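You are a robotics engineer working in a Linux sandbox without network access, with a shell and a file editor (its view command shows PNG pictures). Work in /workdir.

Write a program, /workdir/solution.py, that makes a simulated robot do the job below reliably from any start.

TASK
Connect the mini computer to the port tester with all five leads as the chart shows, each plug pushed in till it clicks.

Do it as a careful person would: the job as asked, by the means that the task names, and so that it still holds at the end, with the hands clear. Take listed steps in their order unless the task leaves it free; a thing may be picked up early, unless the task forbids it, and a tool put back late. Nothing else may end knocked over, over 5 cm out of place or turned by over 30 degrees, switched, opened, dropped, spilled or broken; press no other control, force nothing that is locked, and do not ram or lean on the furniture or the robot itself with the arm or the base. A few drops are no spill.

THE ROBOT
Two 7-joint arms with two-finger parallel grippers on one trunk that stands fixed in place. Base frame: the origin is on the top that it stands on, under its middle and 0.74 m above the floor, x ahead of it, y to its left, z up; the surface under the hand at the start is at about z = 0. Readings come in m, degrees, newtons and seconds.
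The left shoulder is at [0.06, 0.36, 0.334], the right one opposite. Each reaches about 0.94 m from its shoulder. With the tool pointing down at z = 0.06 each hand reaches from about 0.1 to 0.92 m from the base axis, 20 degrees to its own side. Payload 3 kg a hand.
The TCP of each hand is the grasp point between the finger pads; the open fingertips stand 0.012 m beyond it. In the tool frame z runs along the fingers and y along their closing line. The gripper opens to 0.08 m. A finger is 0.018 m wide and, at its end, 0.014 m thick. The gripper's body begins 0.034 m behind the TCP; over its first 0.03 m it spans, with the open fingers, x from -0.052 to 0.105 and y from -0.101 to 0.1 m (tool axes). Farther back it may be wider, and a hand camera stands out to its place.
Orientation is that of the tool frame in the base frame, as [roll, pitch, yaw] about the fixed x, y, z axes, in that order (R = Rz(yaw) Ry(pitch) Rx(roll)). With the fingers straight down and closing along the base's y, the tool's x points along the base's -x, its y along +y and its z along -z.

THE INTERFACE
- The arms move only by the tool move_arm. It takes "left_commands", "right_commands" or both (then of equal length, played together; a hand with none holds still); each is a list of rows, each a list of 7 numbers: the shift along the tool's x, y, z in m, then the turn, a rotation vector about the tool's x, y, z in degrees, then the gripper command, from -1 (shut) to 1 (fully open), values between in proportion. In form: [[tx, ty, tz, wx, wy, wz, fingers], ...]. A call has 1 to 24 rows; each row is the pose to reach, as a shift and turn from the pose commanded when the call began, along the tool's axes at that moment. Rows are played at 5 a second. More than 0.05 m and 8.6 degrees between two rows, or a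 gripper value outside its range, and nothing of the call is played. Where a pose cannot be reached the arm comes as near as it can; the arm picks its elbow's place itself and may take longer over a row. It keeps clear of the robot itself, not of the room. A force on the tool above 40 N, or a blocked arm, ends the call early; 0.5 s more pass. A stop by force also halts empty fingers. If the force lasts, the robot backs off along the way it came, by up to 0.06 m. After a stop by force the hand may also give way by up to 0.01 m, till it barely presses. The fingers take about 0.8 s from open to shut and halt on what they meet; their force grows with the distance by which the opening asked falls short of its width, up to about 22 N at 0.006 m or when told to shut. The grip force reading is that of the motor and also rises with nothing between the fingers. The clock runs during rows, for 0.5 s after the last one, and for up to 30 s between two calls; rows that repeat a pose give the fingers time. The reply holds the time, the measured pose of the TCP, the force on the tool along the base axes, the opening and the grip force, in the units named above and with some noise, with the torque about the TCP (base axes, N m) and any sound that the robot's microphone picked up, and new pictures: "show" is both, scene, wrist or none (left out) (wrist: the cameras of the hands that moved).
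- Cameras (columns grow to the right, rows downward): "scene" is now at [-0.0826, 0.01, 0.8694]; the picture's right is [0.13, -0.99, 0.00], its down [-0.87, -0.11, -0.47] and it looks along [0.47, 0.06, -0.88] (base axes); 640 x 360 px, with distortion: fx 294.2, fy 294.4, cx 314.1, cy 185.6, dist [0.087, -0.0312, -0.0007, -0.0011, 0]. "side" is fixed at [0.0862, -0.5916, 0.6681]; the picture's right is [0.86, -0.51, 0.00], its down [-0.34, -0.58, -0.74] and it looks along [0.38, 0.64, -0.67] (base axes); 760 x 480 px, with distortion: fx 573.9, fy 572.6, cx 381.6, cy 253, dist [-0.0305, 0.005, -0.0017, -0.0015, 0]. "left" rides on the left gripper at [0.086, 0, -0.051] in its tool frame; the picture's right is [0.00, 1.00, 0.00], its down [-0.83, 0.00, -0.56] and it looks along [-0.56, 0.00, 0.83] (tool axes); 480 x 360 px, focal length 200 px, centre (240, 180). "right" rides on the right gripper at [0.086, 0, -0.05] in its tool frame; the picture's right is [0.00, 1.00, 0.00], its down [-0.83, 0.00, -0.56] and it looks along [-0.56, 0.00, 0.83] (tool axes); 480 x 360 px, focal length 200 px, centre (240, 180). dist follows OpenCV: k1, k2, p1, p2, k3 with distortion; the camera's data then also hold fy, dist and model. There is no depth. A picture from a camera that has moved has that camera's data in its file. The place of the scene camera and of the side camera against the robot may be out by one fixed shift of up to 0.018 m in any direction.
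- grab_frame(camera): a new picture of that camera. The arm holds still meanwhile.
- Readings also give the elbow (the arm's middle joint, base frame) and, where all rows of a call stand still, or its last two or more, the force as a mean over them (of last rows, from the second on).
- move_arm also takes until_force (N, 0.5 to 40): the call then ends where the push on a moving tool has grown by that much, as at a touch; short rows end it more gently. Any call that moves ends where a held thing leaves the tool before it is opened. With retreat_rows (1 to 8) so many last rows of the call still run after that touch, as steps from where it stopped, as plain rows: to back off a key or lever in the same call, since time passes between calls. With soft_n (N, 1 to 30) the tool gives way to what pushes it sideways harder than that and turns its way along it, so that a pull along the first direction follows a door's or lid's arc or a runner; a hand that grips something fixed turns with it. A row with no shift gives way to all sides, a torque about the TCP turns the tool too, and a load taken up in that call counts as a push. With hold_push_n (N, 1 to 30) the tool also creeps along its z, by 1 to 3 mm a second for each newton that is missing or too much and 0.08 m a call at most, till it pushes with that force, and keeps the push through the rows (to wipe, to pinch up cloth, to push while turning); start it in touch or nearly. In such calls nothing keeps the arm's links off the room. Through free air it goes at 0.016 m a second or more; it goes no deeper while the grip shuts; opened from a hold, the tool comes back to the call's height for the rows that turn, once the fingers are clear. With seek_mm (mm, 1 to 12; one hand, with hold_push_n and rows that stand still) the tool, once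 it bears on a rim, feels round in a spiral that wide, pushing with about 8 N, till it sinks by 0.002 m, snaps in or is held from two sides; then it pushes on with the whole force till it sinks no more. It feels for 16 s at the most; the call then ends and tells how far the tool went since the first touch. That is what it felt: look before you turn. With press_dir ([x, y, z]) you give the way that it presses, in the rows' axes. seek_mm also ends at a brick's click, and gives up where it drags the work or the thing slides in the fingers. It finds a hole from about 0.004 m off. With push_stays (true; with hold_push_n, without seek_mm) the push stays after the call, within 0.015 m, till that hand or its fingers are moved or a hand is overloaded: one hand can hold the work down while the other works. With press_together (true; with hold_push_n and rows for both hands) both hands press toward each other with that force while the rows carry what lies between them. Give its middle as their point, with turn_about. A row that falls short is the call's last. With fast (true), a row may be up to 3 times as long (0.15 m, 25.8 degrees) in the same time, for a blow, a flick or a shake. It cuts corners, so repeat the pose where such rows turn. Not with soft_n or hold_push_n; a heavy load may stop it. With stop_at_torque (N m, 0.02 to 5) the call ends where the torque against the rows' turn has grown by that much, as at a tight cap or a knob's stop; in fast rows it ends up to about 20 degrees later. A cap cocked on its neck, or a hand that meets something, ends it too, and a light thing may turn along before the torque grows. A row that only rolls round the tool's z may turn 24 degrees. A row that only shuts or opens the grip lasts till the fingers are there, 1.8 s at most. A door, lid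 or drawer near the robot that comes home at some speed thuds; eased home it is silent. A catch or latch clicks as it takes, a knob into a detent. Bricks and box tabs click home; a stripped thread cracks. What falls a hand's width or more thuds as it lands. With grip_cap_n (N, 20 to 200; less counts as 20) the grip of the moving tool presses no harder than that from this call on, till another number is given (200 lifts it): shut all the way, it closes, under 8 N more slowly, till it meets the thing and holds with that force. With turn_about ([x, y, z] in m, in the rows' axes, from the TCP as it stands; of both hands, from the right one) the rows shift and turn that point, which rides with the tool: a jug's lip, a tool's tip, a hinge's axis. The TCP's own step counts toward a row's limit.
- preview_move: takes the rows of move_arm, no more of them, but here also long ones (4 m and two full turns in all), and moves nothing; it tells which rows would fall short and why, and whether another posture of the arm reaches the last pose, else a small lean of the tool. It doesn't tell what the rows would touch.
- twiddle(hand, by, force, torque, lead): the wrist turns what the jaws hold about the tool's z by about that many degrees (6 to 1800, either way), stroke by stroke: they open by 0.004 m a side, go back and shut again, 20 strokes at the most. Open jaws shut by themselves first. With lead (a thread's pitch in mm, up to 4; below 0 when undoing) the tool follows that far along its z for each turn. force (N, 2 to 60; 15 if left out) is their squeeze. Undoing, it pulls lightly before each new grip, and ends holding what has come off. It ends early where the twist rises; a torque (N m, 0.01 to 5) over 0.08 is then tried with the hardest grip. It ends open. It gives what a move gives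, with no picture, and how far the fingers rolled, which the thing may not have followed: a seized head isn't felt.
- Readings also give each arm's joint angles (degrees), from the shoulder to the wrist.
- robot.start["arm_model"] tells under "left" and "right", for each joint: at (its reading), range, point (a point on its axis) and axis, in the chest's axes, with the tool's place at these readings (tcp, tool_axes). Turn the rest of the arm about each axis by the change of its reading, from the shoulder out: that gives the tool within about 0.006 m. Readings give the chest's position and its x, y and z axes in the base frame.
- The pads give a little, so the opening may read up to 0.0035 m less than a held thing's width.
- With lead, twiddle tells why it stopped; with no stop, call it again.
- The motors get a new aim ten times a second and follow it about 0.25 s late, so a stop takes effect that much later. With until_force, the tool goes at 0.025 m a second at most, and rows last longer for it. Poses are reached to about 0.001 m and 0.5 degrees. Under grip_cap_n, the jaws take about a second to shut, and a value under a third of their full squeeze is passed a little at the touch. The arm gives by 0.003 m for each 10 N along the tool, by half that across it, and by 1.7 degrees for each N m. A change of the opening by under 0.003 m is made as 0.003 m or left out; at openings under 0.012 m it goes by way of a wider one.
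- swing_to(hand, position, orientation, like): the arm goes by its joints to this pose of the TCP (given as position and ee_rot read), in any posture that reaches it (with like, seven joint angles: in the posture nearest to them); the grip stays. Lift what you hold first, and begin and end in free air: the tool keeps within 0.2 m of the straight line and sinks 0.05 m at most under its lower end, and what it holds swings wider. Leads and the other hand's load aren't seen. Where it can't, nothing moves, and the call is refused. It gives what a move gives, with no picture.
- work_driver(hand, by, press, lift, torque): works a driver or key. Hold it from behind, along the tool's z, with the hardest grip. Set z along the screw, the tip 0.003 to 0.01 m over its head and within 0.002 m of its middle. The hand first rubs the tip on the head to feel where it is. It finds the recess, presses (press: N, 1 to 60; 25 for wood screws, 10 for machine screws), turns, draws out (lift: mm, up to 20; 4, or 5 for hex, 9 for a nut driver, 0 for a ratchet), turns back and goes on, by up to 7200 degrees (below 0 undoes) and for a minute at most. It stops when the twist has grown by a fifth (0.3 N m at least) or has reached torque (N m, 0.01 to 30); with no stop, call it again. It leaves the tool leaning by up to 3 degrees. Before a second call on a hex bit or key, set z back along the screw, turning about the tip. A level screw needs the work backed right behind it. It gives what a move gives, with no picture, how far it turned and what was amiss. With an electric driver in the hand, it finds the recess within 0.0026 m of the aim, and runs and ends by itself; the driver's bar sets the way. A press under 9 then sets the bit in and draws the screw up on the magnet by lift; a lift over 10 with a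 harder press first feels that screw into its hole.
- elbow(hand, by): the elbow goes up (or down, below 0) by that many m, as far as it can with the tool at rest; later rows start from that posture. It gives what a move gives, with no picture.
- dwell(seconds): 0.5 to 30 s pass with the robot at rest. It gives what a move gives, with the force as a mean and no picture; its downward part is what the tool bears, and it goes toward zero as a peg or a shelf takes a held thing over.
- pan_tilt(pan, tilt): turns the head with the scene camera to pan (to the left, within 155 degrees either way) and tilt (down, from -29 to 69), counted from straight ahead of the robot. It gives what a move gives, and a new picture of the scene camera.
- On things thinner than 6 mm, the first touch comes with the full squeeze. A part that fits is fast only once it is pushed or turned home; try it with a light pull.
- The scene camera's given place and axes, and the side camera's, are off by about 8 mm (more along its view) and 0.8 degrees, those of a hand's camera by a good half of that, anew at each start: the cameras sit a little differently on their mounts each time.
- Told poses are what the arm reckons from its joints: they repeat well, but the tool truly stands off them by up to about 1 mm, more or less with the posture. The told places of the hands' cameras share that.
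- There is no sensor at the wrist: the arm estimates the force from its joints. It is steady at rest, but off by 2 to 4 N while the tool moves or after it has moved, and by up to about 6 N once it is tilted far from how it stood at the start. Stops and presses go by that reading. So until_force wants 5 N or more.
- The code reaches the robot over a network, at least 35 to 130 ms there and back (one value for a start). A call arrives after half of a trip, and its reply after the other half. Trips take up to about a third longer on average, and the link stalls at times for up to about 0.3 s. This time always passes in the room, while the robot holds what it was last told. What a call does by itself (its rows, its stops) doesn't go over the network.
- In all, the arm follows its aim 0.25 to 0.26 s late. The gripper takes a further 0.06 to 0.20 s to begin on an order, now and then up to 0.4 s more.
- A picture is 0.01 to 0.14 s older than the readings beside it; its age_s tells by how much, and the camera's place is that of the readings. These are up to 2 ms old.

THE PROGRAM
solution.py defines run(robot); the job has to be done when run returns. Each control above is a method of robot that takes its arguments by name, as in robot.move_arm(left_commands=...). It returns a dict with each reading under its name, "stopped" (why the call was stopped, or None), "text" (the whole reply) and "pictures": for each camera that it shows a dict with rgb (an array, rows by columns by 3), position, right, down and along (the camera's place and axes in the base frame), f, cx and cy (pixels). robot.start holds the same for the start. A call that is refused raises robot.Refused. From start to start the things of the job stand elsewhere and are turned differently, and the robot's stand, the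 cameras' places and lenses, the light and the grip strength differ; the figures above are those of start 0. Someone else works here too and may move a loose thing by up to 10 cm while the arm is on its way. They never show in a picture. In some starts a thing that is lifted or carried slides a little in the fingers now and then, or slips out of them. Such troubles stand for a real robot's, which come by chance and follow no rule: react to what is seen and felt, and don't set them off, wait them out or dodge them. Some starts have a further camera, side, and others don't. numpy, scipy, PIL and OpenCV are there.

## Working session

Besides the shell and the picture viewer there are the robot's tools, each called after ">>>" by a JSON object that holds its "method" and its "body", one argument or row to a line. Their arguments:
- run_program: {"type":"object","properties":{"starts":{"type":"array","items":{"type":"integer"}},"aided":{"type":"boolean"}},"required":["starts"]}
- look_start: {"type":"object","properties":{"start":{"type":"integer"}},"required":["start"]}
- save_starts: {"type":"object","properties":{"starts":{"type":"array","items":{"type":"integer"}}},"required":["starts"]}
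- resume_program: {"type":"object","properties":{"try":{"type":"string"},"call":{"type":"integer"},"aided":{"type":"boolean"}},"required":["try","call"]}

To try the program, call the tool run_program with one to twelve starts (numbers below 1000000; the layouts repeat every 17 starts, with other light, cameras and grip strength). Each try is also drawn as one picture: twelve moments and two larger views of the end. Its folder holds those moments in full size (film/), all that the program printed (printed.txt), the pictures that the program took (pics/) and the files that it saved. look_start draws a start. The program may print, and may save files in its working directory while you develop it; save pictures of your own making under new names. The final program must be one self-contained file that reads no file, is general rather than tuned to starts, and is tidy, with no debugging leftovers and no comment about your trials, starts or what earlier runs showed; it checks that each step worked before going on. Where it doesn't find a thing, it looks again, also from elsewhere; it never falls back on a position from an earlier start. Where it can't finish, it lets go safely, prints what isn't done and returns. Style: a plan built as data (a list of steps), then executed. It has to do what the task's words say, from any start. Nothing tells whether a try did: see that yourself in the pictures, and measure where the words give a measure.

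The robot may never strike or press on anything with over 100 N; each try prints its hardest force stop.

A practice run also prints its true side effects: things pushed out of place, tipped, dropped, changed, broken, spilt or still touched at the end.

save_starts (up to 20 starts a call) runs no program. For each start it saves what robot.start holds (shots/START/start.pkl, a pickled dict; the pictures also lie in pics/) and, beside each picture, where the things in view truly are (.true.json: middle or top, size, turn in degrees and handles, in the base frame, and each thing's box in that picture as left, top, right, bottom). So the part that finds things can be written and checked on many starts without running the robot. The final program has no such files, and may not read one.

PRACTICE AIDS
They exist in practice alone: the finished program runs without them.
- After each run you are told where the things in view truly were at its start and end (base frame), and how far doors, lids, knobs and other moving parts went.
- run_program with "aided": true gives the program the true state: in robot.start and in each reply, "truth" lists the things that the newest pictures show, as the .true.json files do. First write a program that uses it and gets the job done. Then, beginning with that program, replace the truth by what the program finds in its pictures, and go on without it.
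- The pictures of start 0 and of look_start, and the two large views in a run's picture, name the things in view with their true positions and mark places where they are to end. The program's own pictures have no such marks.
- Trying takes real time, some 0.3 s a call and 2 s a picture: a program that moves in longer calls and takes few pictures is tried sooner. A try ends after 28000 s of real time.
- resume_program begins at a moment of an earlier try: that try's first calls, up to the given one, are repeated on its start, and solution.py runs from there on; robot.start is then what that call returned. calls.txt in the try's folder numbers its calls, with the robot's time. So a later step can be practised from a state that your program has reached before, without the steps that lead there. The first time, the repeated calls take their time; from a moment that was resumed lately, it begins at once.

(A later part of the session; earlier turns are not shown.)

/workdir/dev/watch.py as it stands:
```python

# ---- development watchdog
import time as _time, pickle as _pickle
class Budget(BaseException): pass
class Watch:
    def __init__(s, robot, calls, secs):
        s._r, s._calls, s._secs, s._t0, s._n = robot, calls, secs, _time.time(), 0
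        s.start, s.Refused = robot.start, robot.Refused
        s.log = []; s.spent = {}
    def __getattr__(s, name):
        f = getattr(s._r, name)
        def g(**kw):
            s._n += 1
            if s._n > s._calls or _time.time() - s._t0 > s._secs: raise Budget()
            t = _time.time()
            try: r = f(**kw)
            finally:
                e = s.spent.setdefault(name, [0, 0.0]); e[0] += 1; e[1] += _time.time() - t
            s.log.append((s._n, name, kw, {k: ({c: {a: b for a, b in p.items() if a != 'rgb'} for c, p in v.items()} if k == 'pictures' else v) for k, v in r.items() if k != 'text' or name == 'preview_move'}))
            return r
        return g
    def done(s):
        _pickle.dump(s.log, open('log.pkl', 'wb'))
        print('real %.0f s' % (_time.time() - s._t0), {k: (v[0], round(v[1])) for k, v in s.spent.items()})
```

View /workdir/v/a.png

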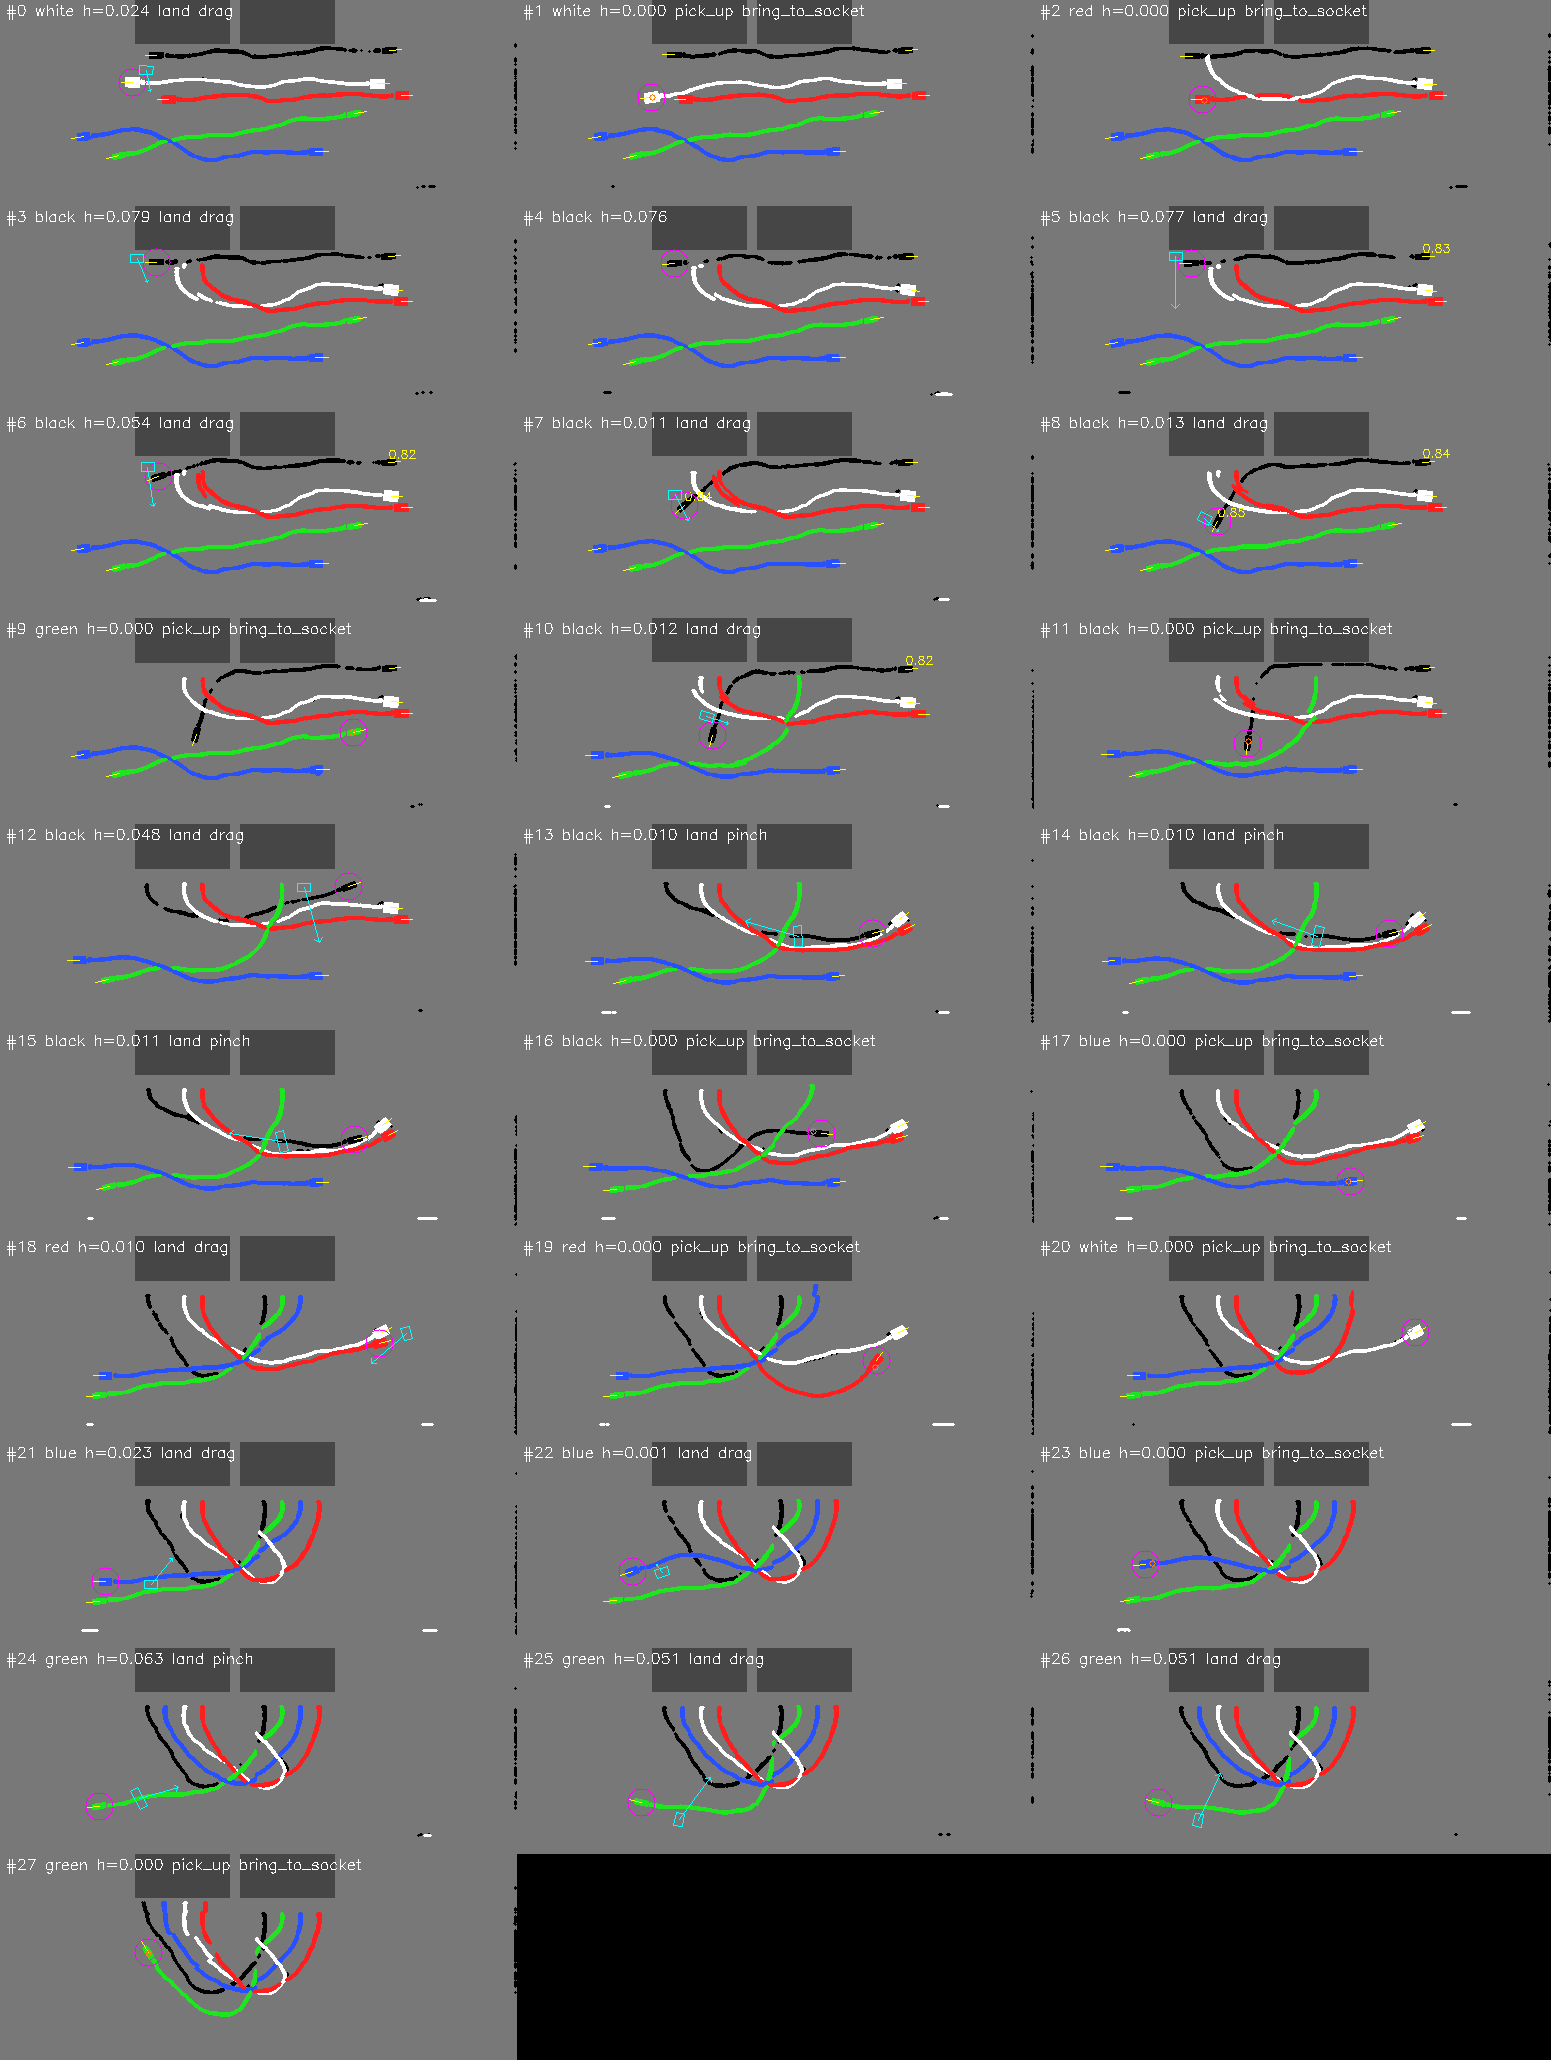

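```bash
cd /workdir; ls; wc -l src/*.py dev/*.py; cat mk.sh; cat src/a_head.py
```

```text
__pycache__
dev
mk.sh
pics
runs
shots
solution.py
src
start0
v
  163 src/a_head.py
   93 src/b_panel.py
  175 src/c_leads.py
   58 src/d_room.py
  130 src/e_arm.py
  186 src/f_plan.py
  229 src/g_job.py
   87 dev/ba0.py
   39 dev/base.py
    5 dev/crop.py
    9 dev/lay.py
    8 dev/lg.py
   14 dev/lib.py
   12 dev/mos.py
    8 dev/rd.py
   26 dev/st.py
   13 dev/t1.py
   14 dev/t2.py
   28 dev/t3.py
   39 dev/t4.py
   11 dev/t5.py
   27 dev/t6.py
    9 dev/t7.py
   43 dev/t8.py
   17 dev/t9.py
   18 dev/util.py
   24 dev/watch.py
   65 dev/x_hook.py
   27 dev/x_main.py
   55 dev/x_slide.py
 1632 total
#!/bin/sh
cd /workdir; cat src/*.py dev/watch.py dev/${1:-x_main}.py > solution.py; python -m py_compile solution.py
"""Connect the mini computer to the port tester with the five leads.

Each hand camera is first calibrated on the ten sockets.  The mat is then surveyed from
above, a short plan (a list of steps) is made for the plug that lies best, and the plan is
executed with a check after every step.  This repeats until all ten plugs have clicked in.
"""
from collections import Counter, namedtuple
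from dataclasses import dataclass
from itertools import product

import cv2
import numpy as np
from scipy.optimize import least_squares
from scipy.spatial.transform import Rotation

# ---------------------------------------------------------------- the things of the job

HANDS = ("left", "right")
SIDE = {"left": 1, "right": -1}
OTHER = {"left": "right", "right": "left"}

CHART = {"black": "POWER", "blue": "NETWORK", "white": "SCREEN", "red": "USB", "green": "SOUND"}
HOLE_SIZE = {"POWER": (0.0066, None), "NETWORK": (0.0132, 0.0094), "SCREEN": (0.0152, 0.0059),
             "USB": (0.0135, 0.0059), "SOUND": (0.0046, None)}

Kind = namedtuple("Kind", "width height body nose")
KINDS = {"black": Kind(0.011, 0.011, 0.030, 0.010), "blue": Kind(0.015, 0.013, 0.026, 0.013),
         "white": Kind(0.020, 0.011, 0.030, 0.009), "red": Kind(0.016, 0.009, 0.028, 0.009),
         "green": Kind(0.010, 0.010, 0.028, 0.014)}

# A box's frame: origin on the mat under the middle of its front, x into the box, y to the left.
BOXES = {"computer": dict(y=0.112, height=0.056, hand="right",
                          ports=("POWER", "NETWORK", "SCREEN", "USB", "SOUND")),
         "tester": dict(y=-0.112, height=0.078, hand="left",
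                        ports=("SCREEN", "POWER", "SOUND", "NETWORK", "USB"))}
BOX_WIDTH, BOX_DEPTH = 0.2, 0.11
SOCKET_PITCH, SOCKET_HEIGHT = 0.036, 0.030
SOCKETS = {(name, port): np.array([0.0, (2 - i) * SOCKET_PITCH, SOCKET_HEIGHT])
           for name, box in BOXES.items() for i, port in enumerate(box["ports"])}

UP = np.array([0.0, 0.0, 1.0])


class Setback(Exception):
    """A step did not work; the hand lets go and the work is planned anew."""


# ---------------------------------------------------------------- geometry

def turn(axis, degrees):
    """The matrix of a turn about the x, y or z axis, or a stack of them for an array of angles."""
    return Rotation.from_rotvec(np.multiply.outer(degrees, np.eye(3)["xyz".index(axis)]), degrees=True).as_matrix()


def angle_between(a, b):
    return np.degrees(Rotation.from_matrix(a.T @ b).magnitude())


def wrap(degrees):
    return (degrees + 180.0) % 360.0 - 180.0


def flat(points):
    """Places on the mat are complex numbers x + iy."""
    return points[..., 0] + 1j * points[..., 1]


def raised(places, z):
    return np.stack(np.broadcast_arrays(np.real(places), np.imag(places), z), -1)


def towards(heading):
    return np.exp(1j * np.radians(heading))


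def tool_down(heading=0.0, lean=0.0):
    """Tool axes with the fingers down and the camera facing `heading`; `lean` tips the fingers that way."""
    return turn("z", heading) @ turn("y", -lean) @ np.diag([-1.0, 1.0, -1.0])


@dataclass
class Pose:
    p: np.ndarray
    R: np.ndarray

    def __post_init__(self):
        self.p = np.array(self.p, float)

    def __matmul__(self, other):
        return Pose(self.p + self.R @ other.p, self.R @ other.R)

    def inverse(self):
        return Pose(-self.R.T @ self.p, self.R.T)

    def apply(self, points):
        return np.asarray(points) @ self.R.T + self.p

    def local(self, points):
        return (np.asarray(points) - self.p) @ self.R

    def shifted(self, by):
        return Pose(self.p + by, self.R)

    def nudged(self, x):
        """This pose moved by a small shift x[:3] and turn x[3:6] in its own axes."""
        return self @ Pose(x[:3], Rotation.from_rotvec(x[3:6]).as_matrix())

    @property
    def heading(self):
        return np.degrees(np.arctan2(self.R[1, 0], self.R[0, 0]))


@dataclass
class View:
    """A picture of a hand camera with the camera's pose (x right, y down, z along the view)."""
    rgb: np.ndarray
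    pose: Pose
    f: float
    centre: np.ndarray

    @classmethod
    def of(cls, picture):
        u, _, vt = np.linalg.svd(np.stack([picture["right"], picture["down"], picture["along"]], 1))
        return cls(np.asarray(picture["rgb"], np.float32), Pose(picture["position"], u @ vt),
                   picture["f"], np.array([picture["cx"], picture["cy"]]) - 0.5)

    def remounted(self, mount):
        return View(self.rgb, self.pose.nudged(mount), self.f, self.centre)

    def project(self, points):
        q = self.pose.local(points)
        return self.f * q[..., :2] / np.maximum(q[..., 2:], 1e-4) + self.centre

    def on_level(self, pixels, z):
        """Where the rays through these pixels meet the height z."""
        q = (np.asarray(pixels, float) - self.centre) / self.f
        rays = np.concatenate([q, np.ones_like(q[..., :1])], -1) @ self.pose.R.T
        return self.pose.p + rays * ((z - self.pose.p[2]) / np.minimum(rays[..., 2:], -1e-4))

    def inside(self, pixels, border=2):
        h, w = self.rgb.shape[:2]
        u, v = pixels[..., 0], pixels[..., 1]
        return (u > border) & (u < w - 1 - border) & (v > border) & (v < h - 1 - border)


def sample(image, pixels):
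    """The image's values at a two-dimensional array of pixel positions."""
    return cv2.remap(image, np.clip(pixels, -9, 9999).astype(np.float32), None, cv2.INTER_LINEAR,
                     borderMode=cv2.BORDER_REPLICATE)


def face_grid(ys, zs):
    y, z = np.meshgrid(ys, zs)
    return np.stack([np.zeros_like(y), y, z], -1)


def level_grid(xs, ys, z=0.0):
    x, y = np.meshgrid(xs, ys, indexing="ij")
    return np.stack([x, y, np.full_like(x, z)], -1)


def corners(low, high):
    return np.array(list(product(*zip(low, high))))
```

```bash
cd /workdir; cat src/b_panel.py
```

```text
# ---------------------------------------------------------------- finding the boxes and their sockets

def hole_shape(port, y, z):
    width, height = HOLE_SIZE[port]
    if height is None:
        return np.hypot(y, z) < width / 2
    return (abs(y) < width / 2) & (abs(z) < height / 2)


def face_pattern(points):
    """The brightness to expect on the front faces: dark case, beige case, pale strips, black holes."""
    y, z = points[..., 1], points[..., 2]
    pattern = np.full(y.shape, 0.3, np.float32)
    for name, box in BOXES.items():
        pattern[abs(y - box["y"]) < BOX_WIDTH / 2] = 0.1 if name == "computer" else 0.65
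        pattern[(abs(y - box["y"]) < 0.09) & (abs(z - SOCKET_HEIGHT) < 0.0095)] = 0.8
    for (name, port), place in SOCKETS.items():
        pattern[hole_shape(port, y - BOXES[name]["y"] - place[1], z - place[2])] = 0.1
    return pattern


def search_boxes(view):
    """The boxes' frames that best explain a view of both their fronts, and how well (up to 1)."""
    cell = 0.002
    half = BOXES["computer"]["y"] + BOX_WIDTH / 2
    fine = face_pattern(face_grid(np.arange(-half, half, cell / 4), np.arange(0.004, 0.048, cell / 4)))
    pattern = cv2.resize(cv2.GaussianBlur(fine, (0, 0), 3), None, fx=0.25, fy=0.25, interpolation=cv2.INTER_AREA)
    grey = np.sqrt(view.rgb.mean(2))
    ys, zs = np.arange(-0.5, 0.5, cell), np.arange(-0.01, 0.062, cell)
    grid = face_grid(ys, zs)

    def match(x, heading):
        frame = Pose([x, view.pose.p[1], 0.0], turn("z", heading))
        face = sample(grey, view.project(frame.apply(grid)))
        _, score, _, (col, row) = cv2.minMaxLoc(cv2.matchTemplate(face, pattern, cv2.TM_CCOEFF_NORMED))
        offset = [0.0, ys[col] + half - 0.375 * cell, zs[row] - 0.004 - 0.375 * cell]
        return score, x, heading, Pose(frame.apply(offset), frame.R)

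    first = lambda found: found[0]
    start = view.pose.p[0]
    _, x, heading, _ = max((match(x, a) for x in np.arange(start + 0.08, start + 0.42, 0.008)
                            for a in range(-20, 21, 2)), key=first)
    score, _, _, frame = max((match(x + dx, heading + da) for dx in np.arange(-0.008, 0.0081, 0.002)
                              for da in np.arange(-1.5, 1.6, 0.5)), key=first)
    return {name: Pose(frame.apply([0.0, box["y"], 0.0]), frame.R) for name, box in BOXES.items()}, score


def find_hole(view, grey, box, socket, reach):
    """The pixel of an empty socket's middle if it is seen within `reach` of where it should be."""
    cell = 0.0003
    place = SOCKETS[socket]
    ys, zs = np.arange(-44, 45) * cell, np.arange(-26, 27) * cell
    pad = int(reach / cell)
    grid = face_grid(np.arange(-44 - pad, 45 + pad) * cell, np.arange(-26 - pad, 27 + pad) * cell)
    pixels = view.project(box.apply(place + grid))
    if not view.inside(pixels[pad:-pad, pad:-pad]).all():
        return None
    pixel_size = view.pose.local(box.apply(place))[2] / view.f
    shape = hole_shape(socket[1], *np.meshgrid(ys, zs)).astype(np.float32)
    pattern = -cv2.GaussianBlur(shape, (0, 0), 0.9 * pixel_size / cell)
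    scores = cv2.matchTemplate(sample(grey, pixels), pattern, cv2.TM_CCOEFF_NORMED)
    _, score, _, (col, row) = cv2.minMaxLoc(scores)
    if score < 0.8 or not (0 < col < 2 * pad and 0 < row < 2 * pad):
        return None
    peak = lambda a, b, c: 0.5 * (a - c) / min(a - 2 * b + c, -1e-9)
    dy = (col - pad + peak(*scores[row, col - 1:col + 2])) * cell
    dz = (row - pad + peak(*scores[row - 1:row + 2, col])) * cell
    return view.project(box.apply(place + [0.0, dy, dz]))


def find_holes(view, boxes, reach, sockets=SOCKETS):
    grey = view.rgb.mean(2)
    found = {socket: find_hole(view, grey, boxes[socket[0]], socket, reach) for socket in sockets}
    return {socket: pixel for socket, pixel in found.items() if pixel is not None}


def calibrate(sightings, boxes, mount):
    """Fit the camera's place on its mount and the boxes' frames to (view, holes) pairs from one hand."""
    def frames(x):
        return {name: Pose([x[i], x[i + 1], x[6]], turn("z", np.degrees(x[i + 2]))) for name, i in zip(BOXES, (7, 10))}

    def misfit(x):
        now = frames(x)
        errors = [(view.remounted(x[:6]).project([now[s[0]].apply(SOCKETS[s]) for s in holes])
                   - list(holes.values())).ravel() for view, holes in sightings if holes]
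        apart = now["computer"].local(now["tester"].p)[:2] - [0.0, BOXES["tester"]["y"] - BOXES["computer"]["y"]]
        slack = np.r_[x[:7] / [0.005, 0.005, 0.009, 0.01, 0.01, 0.01, 0.001], apart / 0.002, (x[9] - x[12]) / 0.01]
        return np.concatenate(errors + [0.3 * slack])

    guess = np.concatenate([mount, [0.0]] + [np.r_[box.p[:2], np.radians(box.heading)] for box in boxes.values()])
    fit = least_squares(misfit, guess, loss="soft_l1", f_scale=0.4, x_scale=0.001)
    return frames(fit.x), fit.x[:6], np.median(abs(fit.fun))
```

```bash
cd /workdir; cat src/c_leads.py src/d_room.py
```

```text
# ---------------------------------------------------------------- finding the leads

FINGER_ROW = 228
MAT_LOW, MAT_HIGH = np.array([0.09, -0.55]), np.array([0.56, 0.55])
ARM_FEET = [([-0.1, side * 0.36 - 0.085, 0.0], [0.125, side * 0.36 + 0.085, 0.14]) for side in (1, -1)]


def tints(view):
    """For each lead's colour, how much (0 to 1) each pixel has of it, judged against the mat around it."""
    rgb = view.rgb + 4
    smooth = np.log(cv2.GaussianBlur(rgb, (0, 0), 1.0))
    hue = smooth[..., ::2] - smooth[..., 1:2]
    greenish = hue[(hue.max(-1) < -0.03) & (hue.min(-1) > -0.4)]
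    hue -= np.median(greenish, 0) if len(greenish) else 0.0
    bare = cv2.erode((np.linalg.norm(hue, axis=-1) < 0.08).astype(np.float32), np.ones((3, 3)))
    weighted = np.dstack([rgb * bare[..., None], bare])
    spread = cv2.GaussianBlur(weighted, (0, 0), 7) + 0.01 * cv2.blur(weighted, (101, 101)) + 1e-9
    r, g, b = np.moveaxis(cv2.GaussianBlur(rgb, (0, 0), 0.6) * spread[..., 3:] / spread[..., :3], -1, 0)
    share = {"red": (r - 1.25 * np.maximum(g, b) + 0.2) / 1.1, "blue": (b - 1.15 * np.maximum(r, g) + 0.1) / 0.65,
             "green": (g - np.maximum(r, b) - 0.03) / 0.36, "white": (np.minimum(np.minimum(r, g), b) - 1.15) / 0.7}
    share = {colour: np.clip(value, 0, 1) for colour, value in share.items()}
    other = cv2.dilate(np.max(list(share.values()), 0), np.ones((3, 3)))
    greyness = np.clip(hue @ np.float32([4.6, 2.9]), 0, 1)
    groove = cv2.morphologyEx(np.minimum(g, 1.1), cv2.MORPH_BLACKHAT, np.ones((7, 7)))
    darkness = (np.clip((1.3 - g) / 0.3, 0, 1) * np.clip(1.5 * greyness - 0.2, 0, 1)
                + np.clip((groove - 0.08) / 0.16, 0, 1) * np.clip((1 - g) / 0.17, 0, 1) * (0.4 + greyness))
    share["black"] = np.clip(darkness, 0, 1) * np.clip(1 - 3 * other, 0, 1)
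    return {colour: value.astype(np.float32) for colour, value in share.items()}


@dataclass(eq=False)
class Plug:
    """A loose plug; its frame lies in the middle of its body, with x towards the nose."""
    colour: str
    pose: Pose
    score: float = 0.0

    @property
    def kind(self):
        return KINDS[self.colour]

    @property
    def place(self):
        return flat(self.pose.p)

    @property
    def way(self):
        return towards(self.pose.heading)

    @property
    def points(self):
        """Places that cover its body and nose."""
        kind = self.kind
        body = level_grid(np.linspace(-0.5, 0.5, 9) * kind.body, np.linspace(-0.5, 0.5, 5) * kind.width)
        nose = level_grid(kind.body / 2 + np.linspace(0.3, 1, 3) * kind.nose, np.linspace(-0.3, 0.3, 3) * kind.width)
        return self.place + self.way * np.r_[flat(body).ravel(), flat(nose).ravel()]


def plug_pattern(kind):
    """Places around a plug and the weight with which its colour there speaks for the plug."""
    half, side, span = kind.body / 2, kind.width / 2, np.linspace
    parts = [(span(0.002 - half, half - 0.002, 9), span(0.0015 - side, side - 0.0015, 4), 1.0),
             (span(-half, half, 7), [-side - 0.005, side + 0.005], -0.8),
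             (span(half + kind.nose, half + kind.nose + 0.015, 5) + 0.004, span(-0.004, 0.004, 3), -0.7),
             (span(half + 0.004, half + kind.nose, 3), [-side, 0.0, side], -0.2),
             (span(-half - 0.022, -half - 0.004, 6), [-0.001, 0.001], 0.35),
             (span(-half - 0.014, -half - 0.006, 3), [-0.008, 0.008], -0.25)]
    places = [flat(level_grid(xs, ys)).ravel() for xs, ys, _ in parts]
    return np.concatenate(places), np.concatenate([np.full(len(p), part[2] / len(p)) for p, part in zip(places, parts)])


def outline_contrast(view, tint, kind, pose):
    """How much more of its colour lies just inside than just outside the outline of a plug's body."""
    half = np.array([kind.body, kind.width, kind.height]) / 2
    hull = cv2.convexHull(view.project(pose.apply(corners(-half, half))).astype(np.float32))[:, 0]
    edges = np.roll(hull, -1, 0) - hull
    lengths = np.linalg.norm(edges, axis=1) + 1e-6
    outward = np.stack([edges[:, 1], -edges[:, 0]], 1) / lengths[:, None]
    rim = hull[:, None] + edges[:, None] * np.linspace(0.08, 0.92, 9)[:, None]
    across = np.array([-2.6, -1.6, -0.6, 0.6, 1.6, 2.6])
    pixels = rim[:, :, None] + outward[:, None, None] * across[:, None]
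    contrast = sample(tint, pixels.reshape(len(hull), -1, 2)).reshape(pixels.shape[:3]) @ -np.sign(across) / 3
    return contrast.mean(1) @ lengths / lengths.sum()


def fit_plug(view, tint, kind, pose, leeway):
    """The pose near this one whose outline fits best; `leeway` is the likely error in each shift and turn."""
    def merit(x):
        return outline_contrast(view, tint, kind, pose.nudged(x * leeway)) - 0.01 * x @ x

    x = np.zeros(6)
    for size in (0.8, 0.8, 0.4, 0.4, 0.2, 0.2, 0.1, 0.05):
        for axis in np.eye(6)[np.flatnonzero(leeway)]:
            x = max((x + k * size * axis for k in (0, -1, 1, -2, 2)), key=merit)
    return pose.nudged(x * leeway), merit(x)


class Scene:
    """The loose plugs and, for each lead, places on its cable, as seen in some views."""

    def __init__(self, views, boxes, plugged):
        self.cell = 0.001
        grid = level_grid(*map(np.arange, MAT_LOW, MAT_HIGH, [self.cell] * 2), 0.004)
        maps = {colour: np.zeros(grid.shape[:2], np.float32) for colour in KINDS}
        nearest = np.full(grid.shape[:2], np.inf)
        source, tinted = np.zeros(grid.shape[:2], int), [tints(view) for view in views]
        for index, view in enumerate(views):
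            pixels, offset = view.project(grid), grid - view.pose.p
            coarseness = np.linalg.norm(offset, axis=-1) ** 3 / offset[..., 2] ** 2
            better = (sample(self.open_mat(view, boxes, plugged), pixels) > 0.5) & (coarseness < nearest)
            better &= view.inside(pixels) & (coarseness < 1.5)
            nearest[better], source[better] = coarseness[better], index
            for colour, tint in tinted[index].items():
                maps[colour][better] = sample(tint, pixels)[better]
        self.plugs = [plug for colour in KINDS for plug in
                      self.find_plugs(maps[colour], colour)[:2 - sum(done == colour for done, _ in plugged)]]
        for plug in self.plugs:
            cell = np.clip((plug.pose.p[:2] - MAT_LOW) // self.cell, 0, np.array(source.shape) - 1).astype(int)
            index = source[tuple(cell)]
            plug.pose, _ = fit_plug(views[index], tinted[index][plug.colour], plug.kind, plug.pose,
                                    [0.003, 0.002, 0, 0, 0, 0.06])
        self.cables = {colour: self.cable(flat(grid), maps[colour], colour) for colour in KINDS}

    @staticmethod
    def open_mat(view, boxes, plugged):
        """The pixels that show neither the robot, nor the boxes, nor a plug in its socket."""
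        mask = np.ones(view.rgb.shape[:2], np.float32)
        mask[FINGER_ROW:] = 0
        blocks = [(boxes[name], [-0.002, -0.103, 0], [0.3, 0.103, box["height"] + 0.002]) for name, box in BOXES.items()]
        blocks += [(box, [0.008, -0.13, 0], [0.3, 0.13, 0.01]) for box in boxes.values()]
        blocks += [(box, [0.13, -0.22, 0], [0.3, 0.22, 0.3]) for box in boxes.values()]
        blocks += [(Pose(np.zeros(3), np.eye(3)), low, high) for low, high in ARM_FEET]
        blocks += [(boxes[name], SOCKETS[name, CHART[colour]] - [0.034, 0.012, 0.008],
                    SOCKETS[name, CHART[colour]] + [0, 0.012, 0.008]) for colour, name in plugged]
        for frame, low, high in blocks:
            points = frame.apply(list(product(*np.linspace(low, high, 8).T)))
            points = points[view.pose.local(points)[:, 2] > 0.01]
            if len(points):
                cv2.fillConvexPoly(mask, cv2.convexHull(view.project(points).round().astype(np.int32)), 0)
        return mask

    def find_plugs(self, tint, colour):
        """The places in a map that look like a plug of this colour, the likeliest first."""
        pattern, weights = plug_pattern(KINDS[colour])
        thick = cv2.GaussianBlur(tint, (0, 0), 4)
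        peaks = np.argwhere((thick == cv2.dilate(thick, np.ones((15, 15)))) & (thick > 0.38))
        soft, found = cv2.GaussianBlur(tint, (0, 0), 1), []
        for peak in sorted(peaks, key=lambda p: -thick[tuple(p)])[:25]:
            best = np.r_[MAT_LOW + peak * self.cell, 0.0]
            for shift, angles in ((0.004, np.arange(0, 360, 15)), (0.0016, [-8, -4, 0, 4, 8]), (0.0005, [-2, -1, 0, 1, 2])):
                steps = np.arange(-2, 3) * shift
                tries = best + np.array(list(product(steps, steps, angles)))
                spots = flat(tries)[:, None] + towards(tries[:, 2:]) * pattern
                scores = sample(soft, (np.dstack([spots.imag, spots.real]) - MAT_LOW[::-1]) / self.cell) @ weights
                best = tries[scores.argmax()]
            found.append(Plug(colour, Pose([*best[:2], KINDS[colour].height / 2], turn("z", best[2])), scores.max()))
        plugs = []
        for plug in sorted(found, key=lambda plug: -plug.score):
            if plug.score > 0.62 and all(abs(plug.place - other.place) > 0.03 for other in plugs):
                plugs.append(plug)
        return plugs

    def cable(self, places, tint, colour):
        """The places of this colour without specks and plugs; a metal nose can look white or black."""
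        _, patch, sizes, _ = cv2.connectedComponentsWithStats((tint > 0.3).astype(np.uint8))
        places = places[::2, ::2][((tint > 0.5) & (sizes[patch, cv2.CC_STAT_AREA] > 30))[::2, ::2]]
        for plug in self.plugs:
            local, half = (places - plug.place) / plug.way, plug.kind.body / 2
            own = plug.colour == colour
            rear = -half - 0.004 if own or colour == "black" else half - 0.002 if colour == "white" else np.inf
            places = places[(local.real < rear) | (local.real > half + plug.kind.nose + 0.005)
                            | (abs(local.imag) > plug.kind.width / 2 + (0.004 if own else 0.001))]
        return places


# ---------------------------------------------------------------- where a hand can go

LEAN = 12.0
GRASP_SETBACK = 0.018
FINGER_WIDTH, FINGER_THICKNESS, FINGERTIP = 0.018, 0.014, 0.012
LEAST_GAP, MOST_GAP = 0.003, 0.008
TRAVEL_HEIGHT = 0.115

HAND_OUTLINE = np.concatenate([part.reshape(-1, 3) for part in (
    level_grid([-0.009, 0.009], [-0.014, 0.014], FINGERTIP),
    level_grid([-0.01, 0.01], [-0.02, 0.02], -0.012),
    level_grid([-0.02, 0.02], np.linspace(-0.101, 0.101, 15), -0.034),
    level_grid([-0.032, 0.032], np.linspace(-0.101, 0.101, 9), -0.06),
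    level_grid([-0.052], [-0.03, 0.0, 0.03], -0.046),
    level_grid([0.05, 0.08, 0.105], [-0.022, 0.022], -0.036))])


def on_mat(places, axes):
    """The TCP positions that put the fingertips just over the mat, with their middle at these places."""
    height = 0.001 + FINGERTIP * abs(axes[..., 2, 2]) + FINGER_WIDTH / 2 * abs(axes[..., 2, 0])
    return raised(places - FINGERTIP * flat(axes[..., 2]), height)


def grasp_pose(kind, places, ways):
    """The TCP positions and tool axes for gripping plugs that lie at these places and point these ways."""
    axes = tool_down(np.degrees(np.angle(ways)), LEAN)
    tips = places + ways * (kind.body / 2 - GRASP_SETBACK + FINGERTIP * np.sin(np.radians(LEAN)))
    return on_mat(tips, axes), axes


class Room:
    """The fixed things that a hand has to keep clear of, as upright blocks."""

    def __init__(self, boxes, plugged):
        self.panel = Pose(np.mean([box.p for box in boxes.values()], 0), boxes["computer"].R)
        base = Pose(np.zeros(3), np.eye(3))
        self.blocks = [(self.panel, [0.0, -0.213], [0.4, 0.213], BOXES["computer"]["height"]),
                       (boxes["tester"], [0.0, -0.101], [0.4, 0.101], BOXES["tester"]["height"]),
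                       (self.panel, [0.008, -0.235], [0.4, 0.235], 0.02),
                       (self.panel, [0.14, -0.33], [0.5, 0.33], 0.35)]
        self.blocks += [(base, np.add(low[:2], -0.01), np.add(high[:2], 0.025), 0.4) for low, high in ARM_FEET]
        for colour, name in plugged:
            y, half = SOCKETS[name, CHART[colour]][1], KINDS[colour].width / 2
            self.blocks.append((boxes[name], [-0.05, y - half], [0.1, y + half], SOCKET_HEIGHT + 0.007))

    def clearance(self, positions, axes):
        """For each tool pose, the level distance between the hand and the nearest block (below 0: inside)."""
        points = positions[..., None, :] + HAND_OUTLINE @ np.swapaxes(axes, -1, -2)
        least = np.full(points.shape[:-1], 0.1)
        for frame, low, high, top in self.blocks:
            local = (flat(points) - flat(frame.p)) / towards(frame.heading)
            dx = np.maximum(low[0] - local.real, local.real - high[0])
            dy = np.maximum(low[1] - local.imag, local.imag - high[1])
            distance = np.where((dx > 0) & (dy > 0), np.hypot(dx, dy), np.maximum(dx, dy))
            least = np.where(points[..., 2] < top + 0.005, np.minimum(least, distance), least)
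        return least.min(-1)
```

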